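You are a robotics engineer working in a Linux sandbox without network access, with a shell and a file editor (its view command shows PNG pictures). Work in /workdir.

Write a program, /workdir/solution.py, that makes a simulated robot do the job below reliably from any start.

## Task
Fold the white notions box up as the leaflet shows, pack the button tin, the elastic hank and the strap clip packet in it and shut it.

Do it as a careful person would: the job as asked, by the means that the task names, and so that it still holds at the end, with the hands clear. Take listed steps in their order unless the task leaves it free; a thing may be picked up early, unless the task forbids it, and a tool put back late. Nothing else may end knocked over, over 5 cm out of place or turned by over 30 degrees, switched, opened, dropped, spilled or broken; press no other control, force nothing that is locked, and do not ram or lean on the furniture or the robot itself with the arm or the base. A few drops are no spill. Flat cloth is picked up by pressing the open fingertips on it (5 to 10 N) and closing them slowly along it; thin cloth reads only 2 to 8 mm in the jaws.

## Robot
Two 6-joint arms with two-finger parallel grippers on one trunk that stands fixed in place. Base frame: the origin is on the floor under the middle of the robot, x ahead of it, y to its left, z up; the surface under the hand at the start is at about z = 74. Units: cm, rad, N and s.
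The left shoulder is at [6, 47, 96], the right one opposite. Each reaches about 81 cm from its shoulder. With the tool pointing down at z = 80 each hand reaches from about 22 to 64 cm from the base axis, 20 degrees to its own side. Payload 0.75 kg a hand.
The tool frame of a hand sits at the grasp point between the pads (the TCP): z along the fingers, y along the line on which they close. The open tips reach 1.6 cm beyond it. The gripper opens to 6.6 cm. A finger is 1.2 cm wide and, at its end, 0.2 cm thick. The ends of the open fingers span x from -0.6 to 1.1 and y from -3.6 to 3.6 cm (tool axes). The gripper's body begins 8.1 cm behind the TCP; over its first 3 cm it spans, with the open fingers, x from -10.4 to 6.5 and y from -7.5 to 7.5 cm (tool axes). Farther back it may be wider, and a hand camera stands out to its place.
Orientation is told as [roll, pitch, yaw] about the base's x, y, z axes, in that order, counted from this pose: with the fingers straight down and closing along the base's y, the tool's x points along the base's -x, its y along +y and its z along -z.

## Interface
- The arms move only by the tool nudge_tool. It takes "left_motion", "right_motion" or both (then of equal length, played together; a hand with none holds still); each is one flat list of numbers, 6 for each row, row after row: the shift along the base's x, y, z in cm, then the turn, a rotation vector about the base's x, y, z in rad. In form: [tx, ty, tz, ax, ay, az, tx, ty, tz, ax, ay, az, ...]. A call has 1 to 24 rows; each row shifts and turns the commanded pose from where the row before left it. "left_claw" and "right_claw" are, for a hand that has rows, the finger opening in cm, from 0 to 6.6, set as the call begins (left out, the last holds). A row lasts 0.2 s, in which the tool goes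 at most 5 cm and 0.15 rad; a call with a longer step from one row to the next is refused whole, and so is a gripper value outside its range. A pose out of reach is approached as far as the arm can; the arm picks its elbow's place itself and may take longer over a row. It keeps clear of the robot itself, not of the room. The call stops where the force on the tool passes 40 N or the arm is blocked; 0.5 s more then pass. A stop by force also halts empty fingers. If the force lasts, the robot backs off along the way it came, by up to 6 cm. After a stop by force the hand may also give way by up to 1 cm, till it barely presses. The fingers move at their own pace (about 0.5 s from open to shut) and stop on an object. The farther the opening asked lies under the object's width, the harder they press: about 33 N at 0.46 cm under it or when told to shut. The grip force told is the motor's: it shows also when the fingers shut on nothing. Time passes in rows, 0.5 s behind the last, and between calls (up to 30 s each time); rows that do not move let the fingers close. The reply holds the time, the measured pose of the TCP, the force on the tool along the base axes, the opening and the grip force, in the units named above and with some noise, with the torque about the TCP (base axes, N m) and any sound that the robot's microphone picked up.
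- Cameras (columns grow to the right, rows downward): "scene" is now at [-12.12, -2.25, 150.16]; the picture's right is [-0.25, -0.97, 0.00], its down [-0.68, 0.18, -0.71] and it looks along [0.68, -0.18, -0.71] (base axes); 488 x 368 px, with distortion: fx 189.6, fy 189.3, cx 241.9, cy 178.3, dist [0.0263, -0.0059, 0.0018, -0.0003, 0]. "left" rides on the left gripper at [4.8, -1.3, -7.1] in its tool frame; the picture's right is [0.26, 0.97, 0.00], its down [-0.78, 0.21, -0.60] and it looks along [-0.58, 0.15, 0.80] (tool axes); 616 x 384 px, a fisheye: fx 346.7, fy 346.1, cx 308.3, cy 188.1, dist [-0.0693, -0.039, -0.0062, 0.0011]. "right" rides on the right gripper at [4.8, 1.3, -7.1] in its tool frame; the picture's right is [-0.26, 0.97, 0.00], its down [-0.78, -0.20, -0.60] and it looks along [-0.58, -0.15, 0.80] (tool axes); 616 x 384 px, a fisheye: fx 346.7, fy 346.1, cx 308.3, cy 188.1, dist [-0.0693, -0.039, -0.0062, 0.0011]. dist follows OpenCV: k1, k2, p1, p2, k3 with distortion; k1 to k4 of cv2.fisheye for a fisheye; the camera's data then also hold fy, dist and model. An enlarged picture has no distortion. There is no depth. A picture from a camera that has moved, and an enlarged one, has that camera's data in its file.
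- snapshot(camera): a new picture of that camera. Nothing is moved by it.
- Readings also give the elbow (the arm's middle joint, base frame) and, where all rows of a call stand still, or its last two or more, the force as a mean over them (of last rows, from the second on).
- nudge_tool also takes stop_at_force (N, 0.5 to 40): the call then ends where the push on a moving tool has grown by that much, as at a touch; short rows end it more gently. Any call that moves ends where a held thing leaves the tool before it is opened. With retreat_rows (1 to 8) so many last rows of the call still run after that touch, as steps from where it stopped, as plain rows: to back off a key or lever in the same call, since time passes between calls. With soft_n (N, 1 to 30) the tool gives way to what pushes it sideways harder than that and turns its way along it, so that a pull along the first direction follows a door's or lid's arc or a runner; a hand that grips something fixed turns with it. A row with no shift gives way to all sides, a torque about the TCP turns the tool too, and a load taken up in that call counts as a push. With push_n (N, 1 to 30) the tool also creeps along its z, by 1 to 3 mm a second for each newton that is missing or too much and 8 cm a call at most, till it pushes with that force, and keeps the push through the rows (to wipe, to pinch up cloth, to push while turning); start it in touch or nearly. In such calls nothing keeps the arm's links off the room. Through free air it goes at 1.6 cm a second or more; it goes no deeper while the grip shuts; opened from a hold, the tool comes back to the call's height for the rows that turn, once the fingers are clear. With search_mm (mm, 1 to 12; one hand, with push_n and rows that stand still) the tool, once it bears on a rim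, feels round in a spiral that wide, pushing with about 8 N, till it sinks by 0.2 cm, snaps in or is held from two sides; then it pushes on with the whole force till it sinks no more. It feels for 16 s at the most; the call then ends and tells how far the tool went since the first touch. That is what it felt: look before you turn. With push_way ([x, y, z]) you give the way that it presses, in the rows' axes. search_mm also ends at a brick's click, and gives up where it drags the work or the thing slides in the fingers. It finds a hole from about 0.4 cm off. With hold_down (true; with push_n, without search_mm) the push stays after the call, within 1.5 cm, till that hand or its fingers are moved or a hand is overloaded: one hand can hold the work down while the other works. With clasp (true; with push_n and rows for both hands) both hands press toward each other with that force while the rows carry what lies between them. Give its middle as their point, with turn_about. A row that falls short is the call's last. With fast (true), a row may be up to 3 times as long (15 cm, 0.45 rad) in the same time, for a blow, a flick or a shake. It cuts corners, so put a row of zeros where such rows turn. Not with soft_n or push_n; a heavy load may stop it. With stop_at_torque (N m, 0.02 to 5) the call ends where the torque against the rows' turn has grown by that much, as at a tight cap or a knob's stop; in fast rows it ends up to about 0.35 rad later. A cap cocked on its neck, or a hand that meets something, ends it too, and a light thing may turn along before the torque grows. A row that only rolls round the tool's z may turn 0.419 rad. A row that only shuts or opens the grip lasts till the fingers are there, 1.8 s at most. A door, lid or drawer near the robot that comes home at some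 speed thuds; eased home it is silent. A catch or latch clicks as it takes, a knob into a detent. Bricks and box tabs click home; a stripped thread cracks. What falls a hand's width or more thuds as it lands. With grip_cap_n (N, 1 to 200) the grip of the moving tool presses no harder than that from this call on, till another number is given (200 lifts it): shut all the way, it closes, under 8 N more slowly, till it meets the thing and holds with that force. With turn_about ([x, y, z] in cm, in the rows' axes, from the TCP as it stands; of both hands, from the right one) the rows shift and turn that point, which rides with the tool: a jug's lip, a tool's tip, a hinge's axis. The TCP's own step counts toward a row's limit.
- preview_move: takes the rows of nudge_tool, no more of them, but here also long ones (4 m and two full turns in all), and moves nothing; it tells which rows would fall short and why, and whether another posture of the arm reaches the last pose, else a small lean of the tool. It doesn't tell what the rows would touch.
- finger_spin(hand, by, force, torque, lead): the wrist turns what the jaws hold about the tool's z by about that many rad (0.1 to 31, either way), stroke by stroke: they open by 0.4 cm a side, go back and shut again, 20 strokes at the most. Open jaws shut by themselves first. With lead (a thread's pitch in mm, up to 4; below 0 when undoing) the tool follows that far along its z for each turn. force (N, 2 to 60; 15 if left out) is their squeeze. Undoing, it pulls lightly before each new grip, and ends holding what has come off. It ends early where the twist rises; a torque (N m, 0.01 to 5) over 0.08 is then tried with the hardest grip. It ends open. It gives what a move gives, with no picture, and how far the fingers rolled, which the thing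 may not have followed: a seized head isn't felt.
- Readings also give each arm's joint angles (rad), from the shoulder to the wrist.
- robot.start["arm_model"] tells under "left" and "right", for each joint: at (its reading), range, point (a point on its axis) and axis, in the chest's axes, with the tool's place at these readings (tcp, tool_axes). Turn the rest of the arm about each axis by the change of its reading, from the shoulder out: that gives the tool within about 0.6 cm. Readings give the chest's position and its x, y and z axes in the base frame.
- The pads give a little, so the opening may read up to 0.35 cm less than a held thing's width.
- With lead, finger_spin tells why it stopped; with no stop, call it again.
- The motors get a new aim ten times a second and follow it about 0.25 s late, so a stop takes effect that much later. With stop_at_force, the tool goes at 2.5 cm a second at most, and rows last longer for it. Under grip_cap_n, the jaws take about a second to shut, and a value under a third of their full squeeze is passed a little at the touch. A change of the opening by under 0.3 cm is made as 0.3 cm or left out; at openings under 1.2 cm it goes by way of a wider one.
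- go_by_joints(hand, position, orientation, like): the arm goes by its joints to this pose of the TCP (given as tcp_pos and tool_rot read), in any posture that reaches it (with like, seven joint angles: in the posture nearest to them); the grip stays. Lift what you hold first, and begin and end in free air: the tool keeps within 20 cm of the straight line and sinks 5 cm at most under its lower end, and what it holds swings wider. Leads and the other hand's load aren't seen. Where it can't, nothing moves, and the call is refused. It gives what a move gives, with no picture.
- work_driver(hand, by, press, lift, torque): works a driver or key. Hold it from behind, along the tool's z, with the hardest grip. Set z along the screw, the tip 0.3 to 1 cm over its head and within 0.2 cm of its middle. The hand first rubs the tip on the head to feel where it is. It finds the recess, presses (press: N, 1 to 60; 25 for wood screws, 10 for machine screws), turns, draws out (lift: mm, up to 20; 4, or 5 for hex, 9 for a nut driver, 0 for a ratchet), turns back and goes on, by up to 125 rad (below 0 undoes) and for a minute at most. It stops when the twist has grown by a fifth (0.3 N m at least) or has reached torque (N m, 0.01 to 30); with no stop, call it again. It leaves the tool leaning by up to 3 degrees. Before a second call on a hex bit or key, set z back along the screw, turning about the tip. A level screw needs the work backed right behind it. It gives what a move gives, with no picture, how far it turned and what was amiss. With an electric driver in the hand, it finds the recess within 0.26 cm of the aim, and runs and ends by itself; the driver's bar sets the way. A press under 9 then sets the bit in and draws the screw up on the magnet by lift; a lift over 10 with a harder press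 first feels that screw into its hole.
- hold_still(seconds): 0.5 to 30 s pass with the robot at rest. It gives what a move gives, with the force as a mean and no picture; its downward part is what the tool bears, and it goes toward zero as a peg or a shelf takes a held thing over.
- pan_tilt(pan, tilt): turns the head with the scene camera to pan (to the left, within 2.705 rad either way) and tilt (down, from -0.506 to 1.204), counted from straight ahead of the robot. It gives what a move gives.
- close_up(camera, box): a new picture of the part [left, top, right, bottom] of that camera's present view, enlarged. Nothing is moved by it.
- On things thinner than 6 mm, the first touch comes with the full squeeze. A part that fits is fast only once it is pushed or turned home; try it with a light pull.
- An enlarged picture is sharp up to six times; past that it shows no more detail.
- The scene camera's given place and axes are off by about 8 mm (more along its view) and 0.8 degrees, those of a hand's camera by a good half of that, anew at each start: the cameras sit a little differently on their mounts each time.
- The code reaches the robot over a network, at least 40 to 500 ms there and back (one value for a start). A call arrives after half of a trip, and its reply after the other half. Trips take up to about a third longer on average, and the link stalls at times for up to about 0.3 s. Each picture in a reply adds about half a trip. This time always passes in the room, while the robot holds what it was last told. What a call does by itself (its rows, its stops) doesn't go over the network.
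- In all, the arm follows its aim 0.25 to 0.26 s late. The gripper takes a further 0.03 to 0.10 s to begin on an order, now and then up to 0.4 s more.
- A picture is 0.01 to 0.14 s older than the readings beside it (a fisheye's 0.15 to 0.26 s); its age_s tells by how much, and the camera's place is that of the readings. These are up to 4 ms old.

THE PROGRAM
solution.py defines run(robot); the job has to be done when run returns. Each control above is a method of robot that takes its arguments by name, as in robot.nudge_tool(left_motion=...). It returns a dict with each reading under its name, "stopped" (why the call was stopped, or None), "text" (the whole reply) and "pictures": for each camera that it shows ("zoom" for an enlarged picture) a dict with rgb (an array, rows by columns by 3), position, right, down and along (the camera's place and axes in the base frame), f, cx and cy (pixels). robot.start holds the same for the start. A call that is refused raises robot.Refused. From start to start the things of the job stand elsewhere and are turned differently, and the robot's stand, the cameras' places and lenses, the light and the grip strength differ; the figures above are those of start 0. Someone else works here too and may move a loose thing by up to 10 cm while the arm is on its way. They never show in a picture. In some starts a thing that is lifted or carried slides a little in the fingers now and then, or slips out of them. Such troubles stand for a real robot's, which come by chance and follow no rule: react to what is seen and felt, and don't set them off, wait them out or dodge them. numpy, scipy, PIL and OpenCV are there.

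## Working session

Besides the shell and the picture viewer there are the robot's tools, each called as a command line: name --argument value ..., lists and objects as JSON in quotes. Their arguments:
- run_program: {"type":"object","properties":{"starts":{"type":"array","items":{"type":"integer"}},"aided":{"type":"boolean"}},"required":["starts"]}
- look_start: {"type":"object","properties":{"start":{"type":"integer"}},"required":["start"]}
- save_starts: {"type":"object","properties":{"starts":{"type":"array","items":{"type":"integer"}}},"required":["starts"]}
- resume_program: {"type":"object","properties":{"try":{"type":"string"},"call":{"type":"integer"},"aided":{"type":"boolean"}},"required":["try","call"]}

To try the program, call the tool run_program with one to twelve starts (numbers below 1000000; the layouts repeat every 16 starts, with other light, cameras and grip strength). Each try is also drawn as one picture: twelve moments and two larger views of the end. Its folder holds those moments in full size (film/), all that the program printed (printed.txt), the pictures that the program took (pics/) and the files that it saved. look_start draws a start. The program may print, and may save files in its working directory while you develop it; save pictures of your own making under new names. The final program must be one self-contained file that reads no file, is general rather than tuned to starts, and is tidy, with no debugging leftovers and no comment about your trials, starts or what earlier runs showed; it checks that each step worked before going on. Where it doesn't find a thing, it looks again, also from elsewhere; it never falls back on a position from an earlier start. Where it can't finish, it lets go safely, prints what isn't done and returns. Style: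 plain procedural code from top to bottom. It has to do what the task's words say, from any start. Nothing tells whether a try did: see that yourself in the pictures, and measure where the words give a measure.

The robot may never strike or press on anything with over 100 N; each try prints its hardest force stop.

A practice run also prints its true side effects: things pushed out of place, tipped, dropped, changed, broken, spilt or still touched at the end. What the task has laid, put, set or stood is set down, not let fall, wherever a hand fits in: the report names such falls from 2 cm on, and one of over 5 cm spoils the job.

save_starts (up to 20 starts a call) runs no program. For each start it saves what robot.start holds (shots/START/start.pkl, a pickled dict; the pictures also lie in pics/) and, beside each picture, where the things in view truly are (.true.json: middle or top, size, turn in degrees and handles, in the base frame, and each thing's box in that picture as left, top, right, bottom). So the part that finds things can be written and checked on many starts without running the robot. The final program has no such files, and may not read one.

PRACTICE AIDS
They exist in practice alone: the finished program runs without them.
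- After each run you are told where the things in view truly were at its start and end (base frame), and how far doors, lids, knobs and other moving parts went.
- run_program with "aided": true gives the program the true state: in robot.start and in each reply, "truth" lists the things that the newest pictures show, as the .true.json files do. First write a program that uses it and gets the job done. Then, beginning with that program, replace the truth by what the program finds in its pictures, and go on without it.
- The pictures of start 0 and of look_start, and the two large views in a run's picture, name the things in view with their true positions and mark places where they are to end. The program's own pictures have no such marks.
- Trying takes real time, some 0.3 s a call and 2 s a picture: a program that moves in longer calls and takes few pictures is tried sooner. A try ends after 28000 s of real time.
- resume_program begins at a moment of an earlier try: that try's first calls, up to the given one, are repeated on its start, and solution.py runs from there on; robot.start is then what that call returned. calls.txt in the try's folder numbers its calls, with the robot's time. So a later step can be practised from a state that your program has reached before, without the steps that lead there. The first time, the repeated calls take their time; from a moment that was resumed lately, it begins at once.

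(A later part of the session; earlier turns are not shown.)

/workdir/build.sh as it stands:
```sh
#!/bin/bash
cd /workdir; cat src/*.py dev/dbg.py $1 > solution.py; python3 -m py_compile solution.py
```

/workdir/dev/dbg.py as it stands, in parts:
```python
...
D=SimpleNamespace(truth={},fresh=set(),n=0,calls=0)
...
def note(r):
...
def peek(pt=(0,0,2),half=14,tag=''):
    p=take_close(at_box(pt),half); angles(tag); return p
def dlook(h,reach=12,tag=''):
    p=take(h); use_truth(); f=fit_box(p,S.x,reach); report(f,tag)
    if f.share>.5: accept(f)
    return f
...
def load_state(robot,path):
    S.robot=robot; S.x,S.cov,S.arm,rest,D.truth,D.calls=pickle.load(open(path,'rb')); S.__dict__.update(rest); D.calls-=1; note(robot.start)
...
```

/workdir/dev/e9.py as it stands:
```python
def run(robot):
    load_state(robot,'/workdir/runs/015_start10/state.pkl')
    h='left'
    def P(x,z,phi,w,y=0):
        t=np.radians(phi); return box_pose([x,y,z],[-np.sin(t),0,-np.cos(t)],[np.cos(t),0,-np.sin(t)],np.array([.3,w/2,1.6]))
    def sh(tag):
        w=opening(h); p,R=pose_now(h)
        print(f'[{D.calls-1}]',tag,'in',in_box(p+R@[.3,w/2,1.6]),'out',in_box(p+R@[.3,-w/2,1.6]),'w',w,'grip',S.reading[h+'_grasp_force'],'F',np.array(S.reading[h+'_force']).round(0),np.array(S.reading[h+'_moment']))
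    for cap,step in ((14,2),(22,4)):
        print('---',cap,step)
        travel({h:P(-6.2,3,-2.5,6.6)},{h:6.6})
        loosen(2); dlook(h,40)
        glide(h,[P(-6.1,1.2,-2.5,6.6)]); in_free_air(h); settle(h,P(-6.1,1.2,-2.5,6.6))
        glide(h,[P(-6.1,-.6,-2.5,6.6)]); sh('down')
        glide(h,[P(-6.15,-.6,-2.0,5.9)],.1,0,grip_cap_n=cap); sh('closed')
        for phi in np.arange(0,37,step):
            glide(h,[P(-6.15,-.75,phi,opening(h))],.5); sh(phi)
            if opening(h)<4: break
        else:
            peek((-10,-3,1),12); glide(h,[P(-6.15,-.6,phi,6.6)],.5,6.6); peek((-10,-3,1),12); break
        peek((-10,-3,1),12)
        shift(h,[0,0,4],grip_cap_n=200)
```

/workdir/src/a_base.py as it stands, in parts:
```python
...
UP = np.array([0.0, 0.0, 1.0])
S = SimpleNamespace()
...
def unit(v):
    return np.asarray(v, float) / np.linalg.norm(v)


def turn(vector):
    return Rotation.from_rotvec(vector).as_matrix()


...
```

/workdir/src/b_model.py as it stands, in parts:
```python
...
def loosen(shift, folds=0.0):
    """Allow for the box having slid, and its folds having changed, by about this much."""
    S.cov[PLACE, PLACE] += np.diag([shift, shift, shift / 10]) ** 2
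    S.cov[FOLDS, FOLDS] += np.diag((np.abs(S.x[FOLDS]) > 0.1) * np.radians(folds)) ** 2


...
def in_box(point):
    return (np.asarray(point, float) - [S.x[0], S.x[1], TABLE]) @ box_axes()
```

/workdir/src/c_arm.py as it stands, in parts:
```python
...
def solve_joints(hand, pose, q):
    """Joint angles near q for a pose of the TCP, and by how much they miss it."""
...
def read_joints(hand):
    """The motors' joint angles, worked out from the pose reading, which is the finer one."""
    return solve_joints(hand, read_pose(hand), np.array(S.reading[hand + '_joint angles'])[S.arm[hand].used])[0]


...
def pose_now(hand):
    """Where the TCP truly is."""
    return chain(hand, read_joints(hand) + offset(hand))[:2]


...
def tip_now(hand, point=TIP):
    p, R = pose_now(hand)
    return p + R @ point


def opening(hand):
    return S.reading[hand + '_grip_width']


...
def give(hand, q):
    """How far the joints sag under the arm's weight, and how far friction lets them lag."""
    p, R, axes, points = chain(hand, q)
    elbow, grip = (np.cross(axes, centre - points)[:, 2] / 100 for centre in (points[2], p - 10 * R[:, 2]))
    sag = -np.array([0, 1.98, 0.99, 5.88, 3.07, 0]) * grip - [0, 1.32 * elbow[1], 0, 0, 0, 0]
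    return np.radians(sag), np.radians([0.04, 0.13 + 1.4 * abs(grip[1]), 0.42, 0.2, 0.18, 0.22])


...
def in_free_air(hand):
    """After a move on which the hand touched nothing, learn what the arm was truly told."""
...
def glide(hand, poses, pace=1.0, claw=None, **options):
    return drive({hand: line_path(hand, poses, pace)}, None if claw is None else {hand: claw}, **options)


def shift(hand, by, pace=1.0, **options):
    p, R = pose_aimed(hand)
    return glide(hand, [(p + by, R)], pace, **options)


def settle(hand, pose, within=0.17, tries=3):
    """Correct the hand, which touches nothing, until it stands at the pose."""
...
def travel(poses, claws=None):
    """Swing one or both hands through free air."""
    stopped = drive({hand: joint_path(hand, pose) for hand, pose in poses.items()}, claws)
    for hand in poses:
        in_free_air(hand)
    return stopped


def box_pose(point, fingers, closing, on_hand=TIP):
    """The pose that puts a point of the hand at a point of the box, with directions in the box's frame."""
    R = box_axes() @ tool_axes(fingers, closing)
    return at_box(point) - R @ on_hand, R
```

resume_program --try "015_start10" --call 18 --aided true

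```text
start 10: the program crashed; ended at 57 s after 27 calls; force stops 1, the hardest at 40 N; side effects: notions box is still touched; picture: runs/019_start10/film.png
truly, at the start (base frame, cm): white notions box middle [40.4, 8.5, 74.1], turned 180.0 degrees; button tin middle [33.7, 36.0, 75.0], turned -88.0 degrees; white notions box inside top [40.4, 8.3, 74.3], turned 180.0 degrees; elastic hank middle [44.0, 38.2, 74.9], turned -96.0 degrees; strap clip packet middle [42.7, -33.1, 75.0], turned -77.0 degrees; white notions box inner wall middle [40.4, 24.2, 74.1], turned to 0.0 degrees (shut 90.0, open 0.0); white notions box wall top middle [40.4, 21.8, 74.1], turned to -0.0 degrees (shut 90.0, open 0.0); white notions box front wall middle [40.4, 19.3, 74.1], turned to -0.0 degrees (shut 90.0, open 0.0); white notions box right front ear middle [30.1, 19.5, 74.1], turned to -0.0 degrees (shut 90.0, open 0.0); white notions box left front ear middle [50.7, 19.5, 74.1], turned to -0.0 degrees (shut 90.0, open 0.0); white notions box right back ear middle [30.1, -2.3, 74.1], turned to 0.0 degrees (shut 90.0, open 0.0); white notions box right side middle [30.1, 8.5, 74.1], turned to 0.0 degrees (shut 90.0, open 0.0); white notions box right lid wing middle [31.0, -12.9, 74.1], turned to 0.0 degrees (shut 90.0, open 0.0); white notions box back wall middle [40.4, -2.4, 74.1], turned to -0.0 degrees (shut 90.0, open 0.0); white notions box lid middle [40.4, -12.7, 74.1], turned to 0.0 degrees (shut 90.0, open 0.0); white notions box left side middle [50.7, 8.4, 74.1], turned to 0.0 degrees (shut 90.0, open 0.0)
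truly, at the end (base frame, cm): white notions box middle [41.1, 7.8, 74.1], turned -180.0 degrees; button tin middle [33.7, 36.0, 75.0], turned -88.0 degrees; white notions box inside top [41.1, 7.7, 74.3], turned -180.0 degrees; elastic hank middle [44.0, 38.2, 74.9], turned -96.0 degrees; strap clip packet middle [42.7, -33.1, 75.0], turned -77.0 degrees; white notions box right side middle [30.7, 7.8, 74.2], turned to 0.9 degrees (shut 90.0, open 0.0); white notions box right back ear middle [30.8, -3.0, 74.2], turned to 0.1 degrees (shut 90.0, open 0.0); white notions box right front ear middle [30.7, 18.8, 74.2], turned to 0.0 degrees (shut 90.0, open 0.0); white notions box back wall middle [41.1, -3.0, 74.2], turned to 0.1 degrees (shut 90.0, open 0.0); white notions box front wall middle [41.0, 18.7, 74.2], turned to 0.2 degrees (shut 90.0, open 0.0); white notions box wall top middle [41.0, 21.1, 74.2], turned to 0.0 degrees (shut 90.0, open 0.0); white notions box inner wall middle [41.0, 23.6, 74.2], turned to 0.0 degrees (shut 90.0, open 0.0); white notions box left side middle [51.4, 7.9, 74.2], turned to 0.1 degrees (shut 90.0, open 0.0); white notions box right lid wing middle [31.8, -13.6, 74.2], turned to 0.0 degrees (shut 90.0, open 0.0); white notions box lid middle [41.2, -13.3, 74.2], turned to -0.1 degrees (shut 90.0, open 0.0); white notions box left back ear middle [51.4, -2.9, 74.2], turned to 0.3 degrees (shut 90.0, open 0.0)
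truly, parts that move: white notions box inner wall turns from 90 (shut) to 0 (open) degrees: 0 at the start, 0 to 0 on the way, 0 at the end; white notions box wall top turns from 90 (shut) to 0 (open) degrees: -0 at the start, -0 to -0 on the way, 0 at the end; white notions box front wall turns from 90 (shut) to 0 (open) degrees: -0 at the start, -0 to 0.2 on the way, 0.2 at the end; white notions box right front ear turns from 90 (shut) to 0 (open) degrees: -0 at the start, -0 to -0 on the way, 0 at the end; white notions box left front ear turns from 90 (shut) to 0 (open) degrees: -0 at the start, -0 to -0 on the way, -0 at the end; white notions box right back ear turns from 90 (shut) to 0 (open) degrees: 0 at the start, 0 to 0.1 on the way, 0.1 at the end; white notions box right side turns from 90 (shut) to 0 (open) degrees: 0 at the start, 0 to 0.9 on the way, 0.9 at the end; white notions box right lid wing turns from 90 (shut) to 0 (open) degrees: 0 at the start, 0 to 0 on the way, 0 at the end
0.24 -0.88  0.02]
   TEXT stops so far: 1, the hardest at 40 N
[35] 22 in [-5.74 -0.61  0.35] out [-11.    -0.62   2.4 ] w 5.65 grip 0.1 F [-6.  9. 22.] [ 0.16 -0.85  0.06]
   TEXT stops so far: 1, the hardest at 40 N
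[36] 24 in [-5.71 -0.61  0.35] out [-10.92  -0.62   2.59] w 5.67 grip 0.0 F [-7.  9. 21.] [ 0.25 -0.83  0.03]
   TEXT stops so far: 1, the hardest at 40 N
[37] 26 in [-5.75 -0.62  0.37] out [-10.85  -0.62   2.8 ] w 5.65 grip 0.0 F [-7.  8. 21.] [ 0.25 -0.81 -0.03]
   TEXT stops so far: 1, the hardest at 40 N
[38] 28 in [-5.72 -0.6   0.35] out [-10.72  -0.62   2.97] w 5.64 grip 0.0 F [-6.  6. 21.] [ 0.21 -0.79  0.06]
   TEXT stops so far: 1, the hardest at 40 N
[39] 30 in [-5.73 -0.59  0.36] out [-10.65  -0.59   3.11] w 5.64 grip 0.1 F [-6.  7. 20.] [ 0.28 -0.83  0.04]
   TEXT stops so far: 1, the hardest at 40 N
[40] 32 in [-5.72 -0.57  0.36] out [-10.52  -0.57   3.31] w 5.63 grip 0.1 F [-5.  7. 20.] [ 0.29 -0.75  0.05]
   TEXT stops so far: 1, the hardest at 40 N
[41] 34 in [-5.72 -0.58  0.37] out [-10.42  -0.55   3.47] w 5.63 grip 0.0 F [-5.  6. 20.] [ 0.21 -0.73 -0.01]
   TEXT stops so far: 1, the hardest at 40 N
[42] 36 in [-5.73 -0.59  0.36] out [-10.31  -0.56   3.64] w 5.63 grip 0.2 F [-4.  6. 19.] [ 0.25 -0.7   0.01]
   TEXT stops so far: 1, the hardest at 40 N
[43] 38 in [-5.73 -0.59  0.37] out [-10.2   -0.54   3.8 ] w 5.63 grip 0.0 F [-3.  5. 18.] [ 0.21 -0.69  0.  ]
   TEXT stops so far: 1, the hardest at 40 N
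[44] 40 in [-5.75 -0.58  0.36] out [-10.09  -0.53   3.93] w 5.62 grip 0.0 F [-5.  6. 20.] [ 0.23 -0.65 -0.01]
   TEXT stops so far: 1, the hardest at 40 N
[45] 42 in [-5.73 -0.58  0.38] out [-9.98 -0.51  4.14] w 5.67 grip 0.0 F [-6.  7. 14.] [ 0.18 -0.6   0.03]
Traceback (most recent call last):
  File "solution.py", line 762, in run
    glide(h,[P(-6.15,-1.2,phi,opening(h))],.5); sh(phi)
    ~~~~~^^^^^^^^^^^^^^^^^^^^^^^^^^^^^^^^^^^^^
  File "solution.py", line 387, in glide
    return drive({hand: line_path(hand, poses, pace)}, None if claw is None else {hand: claw}, **options)
                        ~~~~~~~~~^^^^^^^^^^^^^^^^^^^
  File "solution.py", line 380, in line_path
    raise Trouble(f'the {hand} hand does not reach {np.round(p_next, 1)}')
<run_path>.Trouble: the left hand does not reach [33.4  8.  75.9]
```

```bash
cd /workdir; cut -c1-170 $(ls -d runs/*|tail -1)/printed.txt | head -22
```

```text
--- 14 2
[20] fit  left share 0.99 n 177 sur 1.6 place [40.44  8.18] -0.7 
[22] down in [-5.89 -0.13  0.38] out [-12.48  -0.1    0.07] w 6.6 grip 0.0 F [-1.  3. 24.] [ 0.42  0.64 -0.15]
[23] closed in [-6.02 -0.6   0.36] out [-11.92  -0.58   0.08] w 5.91 grip 13.6 F [-12.  17.  31.] [ 0.46 -0.19 -0.02]
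   STOP stopped in row 1 (left hand): the force on the tool passed its limit at 40 N (the readings are from after the stop); the commanded pose is now the mea
[24] 0 in [-5.78 -0.75  0.42] out [-11.56  -0.75   0.11] w 5.79 grip 0.0 F [ 2. -2. -0.] [-0.04 -0.09 -0.08]
   TEXT stops so far: 1, the hardest at 40 N
[25] 2 in [-5.75 -0.66  0.36] out [-11.49  -0.68   0.47] w 5.74 grip 0.1 F [-6.  9. 22.] [ 0.17 -0.9   0.01]
   TEXT stops so far: 1, the hardest at 40 N
[26] 4 in [-5.74 -0.68  0.37] out [-11.47  -0.71   0.68] w 5.74 grip 0.0 F [-6.  9. 22.] [ 0.16 -0.89 -0.01]
   TEXT stops so far: 1, the hardest at 40 N
[27] 6 in [-5.72 -0.66  0.36] out [-11.43  -0.69   0.87] w 5.73 grip 0.2 F [-8.  9. 23.] [ 0.2  -0.92 -0.01]
   TEXT stops so far: 1, the hardest at 40 N
[28] 8 in [-5.73 -0.64  0.35] out [-11.41  -0.67   1.07] w 5.72 grip 0.0 F [-6.  7. 22.] [ 0.21 -0.83 -0.01]
   TEXT stops so far: 1, the hardest at 40 N
[29] 10 in [-5.74 -0.64  0.37] out [-11.38  -0.67   1.25] w 5.71 grip 0.0 F [-6. 10. 22.] [ 0.18 -0.95  0.06]
   TEXT stops so far: 1, the hardest at 40 N
[30] 12 in [-5.73 -0.66  0.36] out [-11.33  -0.69   1.43] w 5.7 grip 0.2 F [-6.  9. 24.] [ 0.2  -0.95  0.06]
   TEXT stops so far: 1, the hardest at 40 N
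[31] 14 in [-5.7  -0.63  0.35] out [-11.27  -0.65   1.62] w 5.71 grip 0.0 F [-6.  8. 21.] [ 0.17 -0.88  0.03]
   TEXT stops so far: 1, the hardest at 40 N
[32] 16 in [-5.73 -0.63  0.36] out [-11.21  -0.65   1.84] w 5.67 grip 0.1 F [-6.  9. 24.] [ 0.25 -0.85  0.02]
```

```bash
cd /workdir; sed -i 's/-1\.2,-2\.0/-.6,-2.0/; s/P(-6.15,-1.2,phi/P(-6.15,-.75,phi/; s/np.arange(0,45,step)/np.arange(0,37,step)/' dev/e9.py; sed -i "s/l.startswith(('left_',/l.startswith(('stops so far','left_',/" dev/dbg.py; ./build.sh dev/e9.py
```

```text
(no output)
```

resume_program --try "015_start10" --call 18 --aided true

```text
start 10: the program ran to its end; ended at 54 s after 27 calls; force stops 1, the hardest at 40 N; side effects: notions box is still touched; picture: runs/020_start10/film.png
truly, at the start (base frame, cm): white notions box middle [40.4, 8.5, 74.1], turned 180.0 degrees; button tin middle [33.7, 36.0, 75.0], turned -88.0 degrees; white notions box inside top [40.4, 8.3, 74.3], turned 180.0 degrees; elastic hank middle [44.0, 38.2, 74.9], turned -96.0 degrees; strap clip packet middle [42.7, -33.1, 75.0], turned -77.0 degrees; white notions box inner wall middle [40.4, 24.2, 74.1], turned to 0.0 degrees (shut 90.0, open 0.0); white notions box wall top middle [40.4, 21.8, 74.1], turned to -0.0 degrees (shut 90.0, open 0.0); white notions box front wall middle [40.4, 19.3, 74.1], turned to -0.0 degrees (shut 90.0, open 0.0); white notions box right front ear middle [30.1, 19.5, 74.1], turned to -0.0 degrees (shut 90.0, open 0.0); white notions box left front ear middle [50.7, 19.5, 74.1], turned to -0.0 degrees (shut 90.0, open 0.0); white notions box right back ear middle [30.1, -2.3, 74.1], turned to 0.0 degrees (shut 90.0, open 0.0); white notions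 box right side middle [30.1, 8.5, 74.1], turned to 0.0 degrees (shut 90.0, open 0.0); white notions box right lid wing middle [31.0, -12.9, 74.1], turned to 0.0 degrees (shut 90.0, open 0.0); white notions box back wall middle [40.4, -2.4, 74.1], turned to -0.0 degrees (shut 90.0, open 0.0); white notions box lid middle [40.4, -12.7, 74.1], turned to 0.0 degrees (shut 90.0, open 0.0); white notions box left side middle [50.7, 8.4, 74.1], turned to 0.0 degrees (shut 90.0, open 0.0)
truly, at the end (base frame, cm): white notions box middle [40.6, 8.1, 74.1], turned 180.0 degrees; button tin middle [33.7, 36.0, 75.0], turned -88.0 degrees; white notions box inside top [40.6, 7.9, 74.3], turned 180.0 degrees; elastic hank middle [44.0, 38.2, 74.9], turned -96.0 degrees; strap clip packet middle [42.7, -33.1, 75.0], turned -77.0 degrees; white notions box right side middle [30.3, 8.1, 74.2], turned to 0.3 degrees (shut 90.0, open 0.0); white notions box right back ear middle [30.3, -2.7, 74.2], turned to 0.2 degrees (shut 90.0, open 0.0); white notions box right front ear middle [30.3, 19.1, 74.2], turned to 0.0 degrees (shut 90.0, open 0.0); white notions box back wall middle [40.6, -2.7, 74.2], turned to 0.1 degrees (shut 90.0, open 0.0); white notions box front wall middle [40.6, 18.9, 74.2], turned to 0.1 degrees (shut 90.0, open 0.0); white notions box wall top middle [40.6, 21.4, 74.2], turned to -0.0 degrees (shut 90.0, open 0.0); white notions box inner wall middle [40.6, 23.8, 74.2], turned to -0.0 degrees (shut 90.0, open 0.0); white notions box left side middle [50.9, 8.1, 74.2], turned to 0.0 degrees (shut 90.0, open 0.0); white notions box right lid wing middle [31.2, -13.3, 74.2], turned to 0.0 degrees (shut 90.0, open 0.0); white notions box lid middle [40.6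, -13.0, 74.2], turned to -0.1 degrees (shut 90.0, open 0.0); white notions box left back ear middle [50.9, -2.7, 74.2], turned to 0.1 degrees (shut 90.0, open 0.0)
truly, parts that move: white notions box inner wall turns from 90 (shut) to 0 (open) degrees: 0 at the start, 0 to 0 on the way, -0 at the end; white notions box wall top turns from 90 (shut) to 0 (open) degrees: -0 at the start, -0 to -0 on the way, -0 at the end; white notions box front wall turns from 90 (shut) to 0 (open) degrees: -0 at the start, -0 to 0.1 on the way, 0.1 at the end; white notions box right front ear turns from 90 (shut) to 0 (open) degrees: -0 at the start, -0 to -0 on the way, 0 at the end; white notions box left front ear turns from 90 (shut) to 0 (open) degrees: -0 at the start, -0 to -0 on the way, -0 at the end; white notions box right back ear turns from 90 (shut) to 0 (open) degrees: 0 at the start, 0 to 0.2 on the way, 0.2 at the end; white notions box right side turns from 90 (shut) to 0 (open) degrees: 0 at the start, 0 to 0.3 on the way, 0.3 at the end; white notions box right lid wing turns from 90 (shut) to 0 (open) degrees: 0 at the start, 0 to 0 on the way, 0 at the end
  -0.09   0.07] w 6.6 grip 0.0 F [-1.  3. 24.] [ 0.4   0.63 -0.16]
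   STOP stopped in row 2 (left hand): the force on the tool passed its limit at 40 N (the readings are from after the stop); the commanded pose is now the mea
[23] closed in [-6.4  -0.29  0.38] out [-12.29  -0.1    0.08] w 5.9 grip 1.6 F [-1.  2.  3.] [-0.09 -0.12 -0.13]
[24] 0 in [-5.95 -0.43  0.37] out [-12.05  -0.6    0.32] w 6.1 grip 0.1 F [-11.  13.  22.] [ 0.15 -0.85  0.15]
[25] 2 in [-5.96 -0.43  0.37] out [-12.05  -0.62   0.51] w 6.1 grip 0.1 F [-9. 11. 21.] [ 0.2  -0.89  0.07]
[26] 4 in [-5.93 -0.43  0.35] out [-12.01  -0.62   0.76] w 6.1 grip 0.1 F [-9. 10. 20.] [ 0.17 -0.84  0.1 ]
[27] 6 in [-5.92 -0.42  0.36] out [-11.99  -0.61   0.94] w 6.1 grip 0.2 F [-8.  9. 20.] [ 0.14 -0.86  0.1 ]
[28] 8 in [-5.93 -0.43  0.36] out [-11.97  -0.61   1.16] w 6.1 grip 0.0 F [-8. 10. 19.] [ 0.13 -0.83  0.1 ]
[29] 10 in [-5.91 -0.41  0.36] out [-11.9   -0.59   1.39] w 6.08 grip 0.1 F [-8. 10. 20.] [ 0.21 -0.82  0.08]
[30] 12 in [-5.91 -0.41  0.35] out [-11.84  -0.6    1.6 ] w 6.06 grip 0.0 F [-8.  9. 20.] [ 0.18 -0.75  0.12]
[31] 14 in [-5.9  -0.41  0.36] out [-11.8   -0.6    1.81] w 6.07 grip 0.0 F [-7.  9. 18.] [ 0.16 -0.77  0.12]
[32] 16 in [-5.91 -0.41  0.36] out [-11.72  -0.6    2.02] w 6.04 grip 0.1 F [-9. 10. 21.] [ 0.24 -0.77  0.1 ]
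[33] 18 in [-5.89 -0.4   0.36] out [-11.67  -0.58   2.19] w 6.06 grip 0.0 F [-7. 10. 19.] [ 0.16 -0.81  0.1 ]
[34] 20 in [-5.91 -0.4   0.35] out [-11.61  -0.58   2.38] w 6.05 grip 0.1 F [-7.  8. 18.] [ 0.25 -0.75  0.06]
[35] 22 in [-5.91 -0.37  0.36] out [-11.52  -0.53   2.6 ] w 6.05 grip 0.0 F [-8.  8. 18.] [ 0.18 -0.73  0.1 ]
[36] 24 in [-5.9  -0.39  0.36] out [-11.42  -0.56   2.81] w 6.04 grip 0.2 F [-8.  8. 18.] [ 0.17 -0.71  0.07]
[37] 26 in [-5.9  -0.37  0.36] out [-11.32  -0.54   3.01] w 6.03 grip 0.2 F [-9.  8. 19.] [ 0.21 -0.69  0.08]
[38] 28 in [-5.91 -0.37  0.35] out [-11.24  -0.55   3.17] w 6.03 grip 0.1 F [-8.  8. 17.] [ 0.23 -0.64  0.1 ]
[39] 30 in [-5.91 -0.38  0.38] out [-11.12  -0.54   3.41] w 6.03 grip 0.1 F [-8.  8. 17.] [ 0.2  -0.61  0.07]
[40] 32 in [-5.91 -0.37  0.36] out [-11.02  -0.51   3.55] w 6.03 grip 0.1 F [-7.  9. 17.] [ 0.21 -0.6   0.07]
[41] 34 in [-5.92 -0.37  0.36] out [-10.9   -0.5    3.75] w 6.02 grip 0.1 F [-9.  8. 17.] [ 0.24 -0.62  0.1 ]
[42] 36 in [-5.9  -0.37  0.36] out [-10.78  -0.5    3.9 ] w 6.03 grip 0.2 F [-8.  8. 16.] [ 0.21 -0.55  0.12]
[43]   | box [40.6, 8.1, 74.1] 180.0 0
[45]   | box [40.6, 8.1, 74.1] 180.0 0
```

```bash
cd /workdir; cut -c1-170 $(ls -d runs/*|tail -1)/printed.txt | head -16
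```

```text
--- 14 2
[20] fit  left share 0.99 n 177 sur 1.6 place [40.44  8.18] -0.7 
[22] down in [-5.88 -0.14  0.38] out [-12.47  -0.09   0.07] w 6.6 grip 0.0 F [-1.  3. 24.] [ 0.4   0.63 -0.16]
   STOP stopped in row 2 (left hand): the force on the tool passed its limit at 40 N (the readings are from after the stop); the commanded pose is now the mea
[23] closed in [-6.4  -0.29  0.38] out [-12.29  -0.1    0.08] w 5.9 grip 1.6 F [-1.  2.  3.] [-0.09 -0.12 -0.13]
[24] 0 in [-5.95 -0.43  0.37] out [-12.05  -0.6    0.32] w 6.1 grip 0.1 F [-11.  13.  22.] [ 0.15 -0.85  0.15]
[25] 2 in [-5.96 -0.43  0.37] out [-12.05  -0.62   0.51] w 6.1 grip 0.1 F [-9. 11. 21.] [ 0.2  -0.89  0.07]
[26] 4 in [-5.93 -0.43  0.35] out [-12.01  -0.62   0.76] w 6.1 grip 0.1 F [-9. 10. 20.] [ 0.17 -0.84  0.1 ]
[27] 6 in [-5.92 -0.42  0.36] out [-11.99  -0.61   0.94] w 6.1 grip 0.2 F [-8.  9. 20.] [ 0.14 -0.86  0.1 ]
[28] 8 in [-5.93 -0.43  0.36] out [-11.97  -0.61   1.16] w 6.1 grip 0.0 F [-8. 10. 19.] [ 0.13 -0.83  0.1 ]
[29] 10 in [-5.91 -0.41  0.36] out [-11.9   -0.59   1.39] w 6.08 grip 0.1 F [-8. 10. 20.] [ 0.21 -0.82  0.08]
[30] 12 in [-5.91 -0.41  0.35] out [-11.84  -0.6    1.6 ] w 6.06 grip 0.0 F [-8.  9. 20.] [ 0.18 -0.75  0.12]
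[31] 14 in [-5.9  -0.41  0.36] out [-11.8   -0.6    1.81] w 6.07 grip 0.0 F [-7.  9. 18.] [ 0.16 -0.77  0.12]
[32] 16 in [-5.91 -0.41  0.36] out [-11.72  -0.6    2.02] w 6.04 grip 0.1 F [-9. 10. 21.] [ 0.24 -0.77  0.1 ]
[33] 18 in [-5.89 -0.4   0.36] out [-11.67  -0.58   2.19] w 6.06 grip 0.0 F [-7. 10. 19.] [ 0.16 -0.81  0.1 ]
[34] 20 in [-5.91 -0.4   0.35] out [-11.61  -0.58   2.38] w 6.05 grip 0.1 F [-7.  8. 18.] [ 0.25 -0.75  0.06]
```

```bash
cd /workdir; sed -i 's/P(-6.1,-.6,-2.5,6.6)/P(-6.1,-.15,-2.5,6.6)/; s/P(-6.15,-.6,-2.0,5.9)/P(-6.15,-.15,-2.0,5.9)/; s/glide(h,\[P(-6.15,-.75,phi,opening(h))\],.5)/glide(h,[P(-6.15,max(-.7,-.2-.1*phi),phi,opening(h))],.5,0)/' dev/e9.py; ./build.sh dev/e9.py
```

```text
(no output)
```

resume_program --try "015_start10" --call 18 --aided true

```text
start 10: the program ran to its end; ended at 58 s after 26 calls; force stops 0; side effects: notions box right side is still touched; notions box does not stay where it was left; picture: runs/021_start10/film.png
truly, at the start (base frame, cm): white notions box middle [40.4, 8.5, 74.1], turned 180.0 degrees; button tin middle [33.7, 36.0, 75.0], turned -88.0 degrees; white notions box inside top [40.4, 8.3, 74.3], turned 180.0 degrees; elastic hank middle [44.0, 38.2, 74.9], turned -96.0 degrees; strap clip packet middle [42.7, -33.1, 75.0], turned -77.0 degrees; white notions box inner wall middle [40.4, 24.2, 74.1], turned to 0.0 degrees (shut 90.0, open 0.0); white notions box wall top middle [40.4, 21.8, 74.1], turned to -0.0 degrees (shut 90.0, open 0.0); white notions box front wall middle [40.4, 19.3, 74.1], turned to -0.0 degrees (shut 90.0, open 0.0); white notions box right front ear middle [30.1, 19.5, 74.1], turned to -0.0 degrees (shut 90.0, open 0.0); white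 notions box left front ear middle [50.7, 19.5, 74.1], turned to -0.0 degrees (shut 90.0, open 0.0); white notions box right back ear middle [30.1, -2.3, 74.1], turned to 0.0 degrees (shut 90.0, open 0.0); white notions box right side middle [30.1, 8.5, 74.1], turned to 0.0 degrees (shut 90.0, open 0.0); white notions box right lid wing middle [31.0, -12.9, 74.1], turned to 0.0 degrees (shut 90.0, open 0.0); white notions box back wall middle [40.4, -2.4, 74.1], turned to -0.0 degrees (shut 90.0, open 0.0); white notions box lid middle [40.4, -12.7, 74.1], turned to 0.0 degrees (shut 90.0, open 0.0); white notions box left side middle [50.7, 8.4, 74.1], turned to 0.0 degrees (shut 90.0, open 0.0)
truly, at the end (base frame, cm): white notions box middle [43.8, 7.7, 75.1], turned -180.0 degrees; button tin middle [33.7, 36.0, 75.0], turned -88.0 degrees; white notions box inside top [43.8, 7.6, 75.2], turned -180.0 degrees; elastic hank middle [44.0, 38.2, 74.9], turned -96.0 degrees; strap clip packet middle [42.7, -33.1, 75.0], turned -77.0 degrees; white notions box right side middle [34.1, 7.7, 77.2], turned to 38.9 degrees (shut 90.0, open 0.0); white notions box right back ear middle [34.2, -3.0, 77.2], turned to 0.0 degrees (shut 90.0, open 0.0); white notions box right front ear middle [34.1, 18.7, 77.2], turned to -0.0 degrees (shut 90.0, open 0.0); white notions box back wall middle [43.9, -3.1, 75.1], turned to 0.0 degrees (shut 90.0, open 0.0); white notions box front wall middle [43.8, 18.6, 75.1], turned to 0.4 degrees (shut 90.0, open 0.0); white notions box wall top middle [43.8, 21.0, 75.1], turned to -0.1 degrees (shut 90.0, open 0.0); white notions box right lid wing middle [34.6, -13.7, 75.8], turned to 0.1 degrees (shut 90.0, open 0.0); white notions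 box inner wall middle [43.8, 23.5, 75.1], turned to -0.0 degrees (shut 90.0, open 0.0); white notions box lid middle [43.9, -13.4, 75.1], turned to -0.0 degrees (shut 90.0, open 0.0); white notions box left side middle [54.1, 7.8, 74.3], turned to 1.5 degrees (shut 90.0, open 0.0); white notions box lid flap middle [43.9, -23.2, 75.1], turned to -0.0 degrees (shut 90.0, open 0.0)
truly, parts that move: white notions box inner wall turns from 90 (shut) to 0 (open) degrees: 0 at the start, 0 to 0 on the way, -0 at the end; white notions box wall top turns from 90 (shut) to 0 (open) degrees: -0 at the start, -0.1 to -0 on the way, -0.1 at the end; white notions box front wall turns from 90 (shut) to 0 (open) degrees: -0 at the start, -0 to 0.5 on the way, 0.4 at the end; white notions box right front ear turns from 90 (shut) to 0 (open) degrees: -0 at the start, -0 to -0 on the way, -0 at the end; white notions box left front ear turns from 90 (shut) to 0 (open) degrees: -0 at the start, -0 to -0 on the way, -0 at the end; white notions box right back ear turns from 90 (shut) to 0 (open) degrees: 0 at the start, 0 to 0.1 on the way, 0 at the end; white notions box right side turns from 90 (shut) to 0 (open) degrees: 0 at the start, 0 to 38.9 on the way, 38.9 at the end; white notions box right lid wing turns from 90 (shut) to 0 (open) degrees: 0 at the start, 0 to 0.1 on the way, 0.1 at the end
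--- 14 2
[20] fit  left share 0.99 n 176 sur 1.5 place [40.48  8.26] -0.6 
[22] down in [-5.89 -0.12  0.39] out [-12.48  -0.12   0.07] w 6.6 grip 0.0 F [-4.  7. 14.] [-0.1   0.16 -0.1 ]
[23] closed in [-6.34 -0.34  0.37] out [-11.98  -0.34   0.17] w 5.64 grip 10.1 F [-5.  6. 12.] [ 0.22 -0.14  0.13]
[24] 0 in [-6.52 -0.43  0.35] out [-11.79  -0.42   0.34] w 5.27 grip 9.4 F [-8.  9. 12.] [-0.06 -0.56  0.  ]
[25] 2 in [-6.51 -0.56  0.36] out [-11.56  -0.55   0.51] w 5.06 grip 14.1 F [-10.  11.  15.] [ 0.03 -0.67  0.05]
[26] 4 in [-6.41 -0.63  0.36] out [-11.45  -0.63   0.67] w 5.05 grip 13.4 F [-10.  10.  18.] [ 0.14 -0.78  0.05]
[27] 6 in [-6.38 -0.62  0.34] out [-11.4   -0.62   0.83] w 5.04 grip 13.7 F [-10.  10.  19.] [ 0.07 -0.88  0.04]
[28] 8 in [-6.38 -0.62  0.34] out [-11.35  -0.61   1.01] w 5.02 grip 12.4 F [-10.  10.  18.] [ 0.12 -0.84  0.03]
[29] 10 in [-6.37 -0.63  0.37] out [-11.3   -0.64   1.2 ] w 5.0 grip 12.0 F [-10.  11.  18.] [ 0.14 -0.89  0.05]
[30] 12 in [-6.36 -0.66  0.35] out [-11.23  -0.67   1.38] w 4.98 grip 14.4 F [-10.  11.  20.] [ 0.17 -0.88  0.07]
[31] 14 in [-6.33 -0.64  0.34] out [-11.16  -0.65   1.52] w 4.97 grip 13.4 F [-9.  9. 17.] [ 0.11 -0.79  0.05]
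[32] 16 in [-6.35 -0.64  0.36] out [-11.11  -0.65   1.7 ] w 4.95 grip 12.3 F [-9. 10. 19.] [ 0.18 -0.78  0.07]
[33] 18 in [-6.44 -0.65  0.35] out [-11.05  -0.64   1.82] w 4.83 grip 12.3 F [-10.  10.  18.] [ 0.14 -0.8   0.11]
[34] 20 in [-7.1  -0.77  0.34] out [-10.23  -0.73   1.47] w 3.33 grip 0.1 F [-5.  5. 10.] [-0.03 -0.49 -0.06]
[35]  near_side=7 | box [41.3, 7.9, 74.1] -179.0 0
--- 22 4
[38] fit  left share 0.99 n 151 sur 1.6 place [40.95  8.3 ] 0.5 near_side=7
[40] down in [-6.04 -0.03  0.23] out [-12.63   0.01  -0.08] w 6.6 grip 0.5 F [-8. 14.  9.] [-0.09  0.11 -0.18]
[41] closed in [-7.58 -0.53  0.31] out [-10.97  -0.52   0.19] w 3.4 grip 15.2 F [-5.  6. 10.] [ 0.18 -0.36 -0.03]
[42] 0 in [-6.92 -0.84  0.51] out [-9.73 -0.81  0.49] w 2.81 grip 21.8 F [-7.  6. 12.] [ 0.18 -0.5  -0.04]
[43]  near_side=16 | box [43.3, 7.3, 74.1] -179.0 0
```

```bash
cd /workdir; cat > dev/e9.py <<'E'
def run(robot):
    load_state(robot,'/workdir/runs/015_start10/state.pkl')
    h='left'
    def P(x,z,phi,w,y=4):
        t=np.radians(phi); return box_pose([x,y,z],[-np.sin(t),0,-np.cos(t)],[np.cos(t),0,-np.sin(t)],np.array([.3,w/2,1.6]))
    def inner():
        p,R=pose_now(h); return in_box(p+R@[.3,opening(h)/2,1.6])
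    def sh(tag):
        w=opening(h); p,R=pose_now(h)
        print(f'[{D.calls-1}]',tag,'in',inner(),'out',in_box(p+R@[.3,-w/2,1.6]),'w',w,'grip',S.reading[h+'_grasp_force'],'F',np.array(S.reading[h+'_force']).round(0),np.array(S.reading[h+'_moment']))
    pk=lambda: peek((-8,0,1),14)
    travel({h:P(-6.2,3,-2.5,6.6)},{h:6.6})
    loosen(1); dlook(h,40)
    glide(h,[P(-6.3,1.2,-2.5,6.6)]); in_free_air(h); settle(h,P(-6.3,1.2,-2.5,6.6))
    glide(h,[P(-6.3,-.1,-2.5,6.6)]); sh('down'); z0=inner()[2]
    glide(h,[P(-6.4,z0-.55,-2.3,5.7)],.3,5.6,grip_cap_n=13); sh('closed')
    glide(h,[P(-6.6,z0-.7,3,5.2),P(-6.9,z0-.8,20,4.9),P(-7.1,z0-.7,42,4.6)],2,4.3); sh('rolled'); pk()
    glide(h,[P(-7.1,z0-.5,40,6.6)],2,6.6); sh('open'); pk()
    glide(h,[P(-7.2,z0-.5,20,6.6),P(-7.2,z0-.45,0,6.6)],2); sh('back'); pk()
    for w in (4.5,3.8,3.2,2.6,2,1.4,.8,0):
        glide(h,[P(-7.3,z0-.5,0,w)],1,w,grip_cap_n=200); sh(w); pk()
    for phi in (10,20,30):
        glide(h,[P(-7.3,z0-.5,phi,0.2)],1); sh(phi); pk()
        glide(h,[P(-7.3,z0-.5,phi-15,2.5)],1,2.5); sh('free'); pk()
        glide(h,[P(-7.3,z0-.5,phi-15,0.2)],1,0)
    glide(h,[P(-7.3,z0-.5,0,2.5)],1,2.5); sh('free'); pk()
    note(robot.hold_still(seconds=30)); pk()
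E
./build.sh dev/e9.py
```

```text
(no output)
```

resume_program --try "015_start10" --call 18 --aided true

```text
start 10: the program ran to its end; ended at 97 s after 46 calls; force stops 0; side effects: notions box right side is still touched; picture: runs/022_start10/film.png
truly, at the start (base frame, cm): white notions box middle [40.4, 8.5, 74.1], turned 180.0 degrees; button tin middle [33.7, 36.0, 75.0], turned -88.0 degrees; white notions box inside top [40.4, 8.3, 74.3], turned 180.0 degrees; elastic hank middle [44.0, 38.2, 74.9], turned -96.0 degrees; strap clip packet middle [42.7, -33.1, 75.0], turned -77.0 degrees; white notions box inner wall middle [40.4, 24.2, 74.1], turned to 0.0 degrees (shut 90.0, open 0.0); white notions box wall top middle [40.4, 21.8, 74.1], turned to -0.0 degrees (shut 90.0, open 0.0); white notions box front wall middle [40.4, 19.3, 74.1], turned to -0.0 degrees (shut 90.0, open 0.0); white notions box right front ear middle [30.1, 19.5, 74.1], turned to -0.0 degrees (shut 90.0, open 0.0); white notions box left front ear middle [50.7, 19.5, 74.1], turned to -0.0 degrees (shut 90.0, open 0.0); white notions box right back ear middle [30.1, -2.3, 74.1], turned to 0.0 degrees (shut 90.0, open 0.0); white notions box right side middle [30.1, 8.5, 74.1], turned to 0.0 degrees (shut 90.0, open 0.0); white notions box right lid wing middle [31.0, -12.9, 74.1], turned to 0.0 degrees (shut 90.0, open 0.0); white notions box back wall middle [40.4, -2.4, 74.1], turned to -0.0 degrees (shut 90.0, open 0.0); white notions box lid middle [40.4, -12.7, 74.1], turned to 0.0 degrees (shut 90.0, open 0.0); white notions box left side middle [50.7, 8.4, 74.1], turned to 0.0 degrees (shut 90.0, open 0.0)
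truly, at the end (base frame, cm): white notions box middle [44.7, 7.9, 75.2], turned 180.0 degrees; button tin middle [33.7, 36.0, 75.0], turned -88.0 degrees; white notions box inside top [44.7, 7.7, 75.4], turned 180.0 degrees; elastic hank middle [44.0, 38.2, 74.9], turned -96.0 degrees; strap clip packet middle [42.7, -33.1, 75.0], turned -77.0 degrees; white notions box right side middle [34.4, 7.9, 74.2], turned to 9.1 degrees (shut 90.0, open 0.0); white notions box right front ear middle [34.5, 18.9, 74.2], turned to 0.7 degrees (shut 90.0, open 0.0); white notions box front wall middle [44.7, 18.7, 75.3], turned to 1.2 degrees (shut 90.0, open 0.0); white notions box right back ear middle [34.4, -2.9, 74.2], turned to 0.7 degrees (shut 90.0, open 0.0); white notions box wall top middle [44.7, 21.2, 75.3], turned to -0.0 degrees (shut 90.0, open 0.0); white notions box inner wall middle [44.7, 23.6, 75.4], turned to -0.0 degrees (shut 90.0, open 0.0); white notions box back wall middle [44.7, -3.0, 75.3], turned to 1.7 degrees (shut 90.0, open 0.0); white notions box right lid wing middle [35.3, -13.5, 74.5], turned to 1.6 degrees (shut 90.0, open 0.0); white notions box lid middle [44.6, -13.3, 75.7], turned to 0.6 degrees (shut 90.0, open 0.0); white notions box lid flap middle [44.5, -23.1, 76.1], turned to -0.0 degrees (shut 90.0, open 0.0); white notions box left side middle [54.9, 7.8, 76.6], turned to 0.1 degrees (shut 90.0, open 0.0)
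truly, parts that move: white notions box inner wall turns from 90 (shut) to 0 (open) degrees: 0 at the start, 0 to 0 on the way, -0 at the end; white notions box wall top turns from 90 (shut) to 0 (open) degrees: -0 at the start, -0 to -0 on the way, -0 at the end; white notions box front wall turns from 90 (shut) to 0 (open) degrees: -0 at the start, -0 to 1.4 on the way, 1.2 at the end; white notions box right front ear turns from 90 (shut) to 0 (open) degrees: -0 at the start, -0 to 0.7 on the way, 0.7 at the end; white notions box left front ear turns from 90 (shut) to 0 (open) degrees: -0 at the start, -0 to 0.4 on the way, 0.4 at the end; white notions box right back ear turns from 90 (shut) to 0 (open) degrees: 0 at the start, 0 to 0.7 on the way, 0.7 at the end; white notions box right side turns from 90 (shut) to 0 (open) degrees: 0 at the start, 0 to 49.7 on the way, 9.1 at the end; white notions box right lid wing turns from 90 (shut) to 0 (open) degrees: 0 at the start, 0 to 1.7 on the way, 1.6 at the end
6 | box [40.6, 8.0, 74.1] -179.0 0
[32] 3.8 in [-7.51  3.45  0.3 ] out [-11.45   3.48   0.28] w 3.94 grip 7.4 F [-6.  4. 12.] [ 0.23 -0.06  0.03]
[33]  near_side=18 | box [41.0, 7.8, 74.2] -179.0 0
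[34] 3.2 in [-7.46  3.24  0.45] out [-10.99   3.27   0.43] w 3.53 grip 7.8 F [-6.  5. 14.] [ 0.28 -0.18  0.01]
[35]  near_side=20 | box [41.3, 7.5, 74.1] -180.0 0
[36] 2.6 in [-7.37  3.09  0.54] out [-10.65   3.12   0.51] w 3.28 grip 18.4 F [-10.   8.  16.] [-0.07 -0.47  0.16]
[37]  near_side=21 | box [41.6, 7.4, 74.1] -180.0 0
[38] 2 in [-7.24  2.96  0.73] out [-10.08   3.     0.71] w 2.84 grip 24.0 F [-9.  7. 16.] [ 0.06 -0.57 -0.01]
[39]  near_side=25 | box [42.0, 7.2, 74.2] 180.0 0
[40] 1.4 in [-7.05  2.88  0.73] out [-9.88  2.92  0.71] w 2.83 grip 24.1 F [-10.   8.  19.] [-0.04 -0.61  0.03]
[41]  near_side=25 | box [42.2, 7.1, 74.2] 180.0 0
[42] 0.8 in [-7.    2.86  0.73] out [-9.82  2.9   0.7 ] w 2.83 grip 23.6 F [-12.   8.  20.] [-0.04 -0.69  0.03]
[43]  near_side=25 | box [42.3, 7.1, 74.2] 180.0 0
[44] 0 in [-6.59  2.75  0.72] out [-9.41  2.8   0.69] w 2.82 grip 23.6 F [-11.   7.  18.] [-0.02 -0.67  0.04]
[45]  near_side=25 | box [42.7, 7.0, 74.1] 180.0 0
[46] 10 in [-6.47  2.8   0.86] out [-9.26  2.84  1.32] w 2.82 grip 23.7 F [-11.   9.  22.] [ 0.23 -0.72 -0.03]
[47]  near_side=35 | box [42.7, 7.0, 74.1] 180.0 0
[48] free in [-6.74  3.22  0.71] out [-9.5   3.22  0.43] w 2.77 grip 7.4 F [ 5. -7.  2.] [ 0.14 -0.08 -0.01]
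[49]  near_side=21 | box [42.7, 7.5, 74.2] 180.0 0
[51] 20 in [-6.1   3.02  1.36] out [-8.29  3.02  2.11] w 2.31 grip 28.0 F [-12.   9.  28.] [ 0.53 -0.83 -0.06]
[52]  near_side=50 | box [43.2, 7.3, 74.1] -180.0 0
[53] free in [-6.66  3.47  0.65] out [-9.36  3.45  0.84] w 2.71 grip 6.5 F [ 8. -9.  3.] [ 0.11  0.02 -0.08]
[54]  near_side=14 | box [43.2, 7.7, 74.2] -180.0 0
[56] 30 in [-7.89  3.45  0.29] out [-7.89  3.45  0.29] w 0.0 grip 21.7 F [-11.   8.  10.] [ 0.07 -0.15  0.02]
[57]  near_side=10 front_wall=1 back_wall=3 near_wing=1 | box [43.7, 7.6, 75.6] 180.0 10
[58] free in [-7.19  3.45  0.31] out [-9.59  3.46  0.95] w 2.48 grip 0.1 F [ 6. -8.  0.] [ 0.    0.07 -0.05]
[59]  near_side=9 front_wall=1 back_wall=2 near_wing=2 | box [44.5, 7.4, 75.4] 179.0 9
[61] free in [-7.08  3.5   0.33] out [-9.58  3.49  0.32] w 2.5 grip 0.0 F [ 5. -9. -1.] [ 0.06  0.1  -0.05]
[62]  near_side=9 front_wall=1 back_wall=2 near_wing=2 | box [44.7, 7.7, 75.4] -180.0 9
[64]  near_side=9 front_wall=1 back_wall=2 near_wing=2 | box [44.7, 7.9, 75.2] 180.0 8
```

```bash
cd /workdir; cut -c1-170 $(ls -d runs/*|tail -1)/printed.txt | head -20
```

```text
[20] fit  left share 0.99 n 217 sur 1.4 place [40.54  8.29] -0.6 
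[22] down in [-6.15  4.09  0.32] out [-12.72   4.06   0.03] w 6.57 grip 0.0 F [-0.  2. 16.] [0.21 0.19 0.07]
[23] closed in [-6.28  3.86  0.31] out [-12.2    3.8    0.06] w 5.93 grip 8.5 F [-8. 10. 16.] [ 0.16 -0.55  0.07]
[24] rolled in [-6.58  3.79  0.33] out [-9.78  3.8   3.15] w 4.26 grip 0.0 F [-6.  6.  9.] [ 0.02 -0.37  0.02]
[25]  near_side=15 | box [40.4, 8.2, 74.1] -179.0 0
[26] open in [-6.69  3.86  0.37] out [-11.74   3.85   4.5 ] w 6.53 grip 0.1 F [12. -9. -1.] [ 0.07  0.05 -0.11]
[27]  near_side=15 | box [40.4, 8.2, 74.1] -179.0 0
[28] back in [-6.71  3.71  0.35] out [-13.27   3.64   0.28] w 6.56 grip 0.0 F [ 6. -6. -0.] [0.11 0.02 0.04]
[29]  near_side=15 | box [40.3, 8.2, 74.1] -179.0 0
[30] 4.5 in [-7.49  3.57  0.31] out [-11.99   3.56   0.3 ] w 4.5 grip 0.6 F [-10.   9.  14.] [-0.02 -0.43  0.19]
[31]  near_side=16 | box [40.6, 8.0, 74.1] -179.0 0
[32] 3.8 in [-7.51  3.45  0.3 ] out [-11.45   3.48   0.28] w 3.94 grip 7.4 F [-6.  4. 12.] [ 0.23 -0.06  0.03]
[33]  near_side=18 | box [41.0, 7.8, 74.2] -179.0 0
[34] 3.2 in [-7.46  3.24  0.45] out [-10.99   3.27   0.43] w 3.53 grip 7.8 F [-6.  5. 14.] [ 0.28 -0.18  0.01]
[35]  near_side=20 | box [41.3, 7.5, 74.1] -180.0 0
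[36] 2.6 in [-7.37  3.09  0.54] out [-10.65   3.12   0.51] w 3.28 grip 18.4 F [-10.   8.  16.] [-0.07 -0.47  0.16]
[37]  near_side=21 | box [41.6, 7.4, 74.1] -180.0 0
[38] 2 in [-7.24  2.96  0.73] out [-10.08   3.     0.71] w 2.84 grip 24.0 F [-9.  7. 16.] [ 0.06 -0.57 -0.01]
[39]  near_side=25 | box [42.0, 7.2, 74.2] 180.0 0
[40] 1.4 in [-7.05  2.88  0.73] out [-9.88  2.92  0.71] w 2.83 grip 24.1 F [-10.   8.  19.] [-0.04 -0.61  0.03]
```

```bash
cd /workdir; cat > dev/e10.py <<'E'
LOG=[]
def run(robot):
    load_state(robot,'/workdir/runs/015_start10/state.pkl')
    h='left'; arm=S.arm[h]
    def step(d,rot=(0,0,0)):
        arm.sent=arm.sent[0]+np.array(d,float),turn(np.array(rot,float))@arm.sent[1]
        r=note(robot.nudge_tool(left_motion=[*map(float,d),*map(float,rot)]+[0.]*6))
        q=read_joints(h); c=solve_joints(h,arm.sent,q)[0]
        LOG.append((k,q,c,np.r_[r[h+'_force'],r[h+'_moment']]))
        print(k,d,rot,in_box(tip_now(h)),np.degrees(c+give(h,q)[0]-q),LOG[-1][3])
    for k,(pt,fi) in enumerate((([-15.5,12,0],[0,0,-1]),([-15.5,0,0],[-.5,-.2,-1]))):
        P=lambda z: box_pose(np.array(pt)+[0,0,z],fi,[1,0,0])
        travel({h:P(4)},{h:0}); glide(h,[P(1)]); in_free_air(h); glide(h,[P(0)])
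        for i in range(3): step([0,0,-.3])
        rad=unit(np.r_[tip_now(h)[:2]-[6,47],0]); tan=np.cross(UP,rad)
        for d in (1,1,1,-2,-2,-1,-1,3): step((d*.7*tan).round(2))
        for d in (1,1,-2,-1,-1,2): step((d*.25*rad).round(2))
        for a in (tan,rad,UP):
            for d in (1,-2,1): step([0,0,0],(d*.04*a).round(3))
        for i in range(3): step([0,0,.4])
        shift(h,[0,0,5]); arm.moves=0; in_free_air(h)
    pickle.dump((LOG,S.arm),open('log.pkl','wb'))
E
./build.sh dev/e10.py
```

```text
(no output)
```

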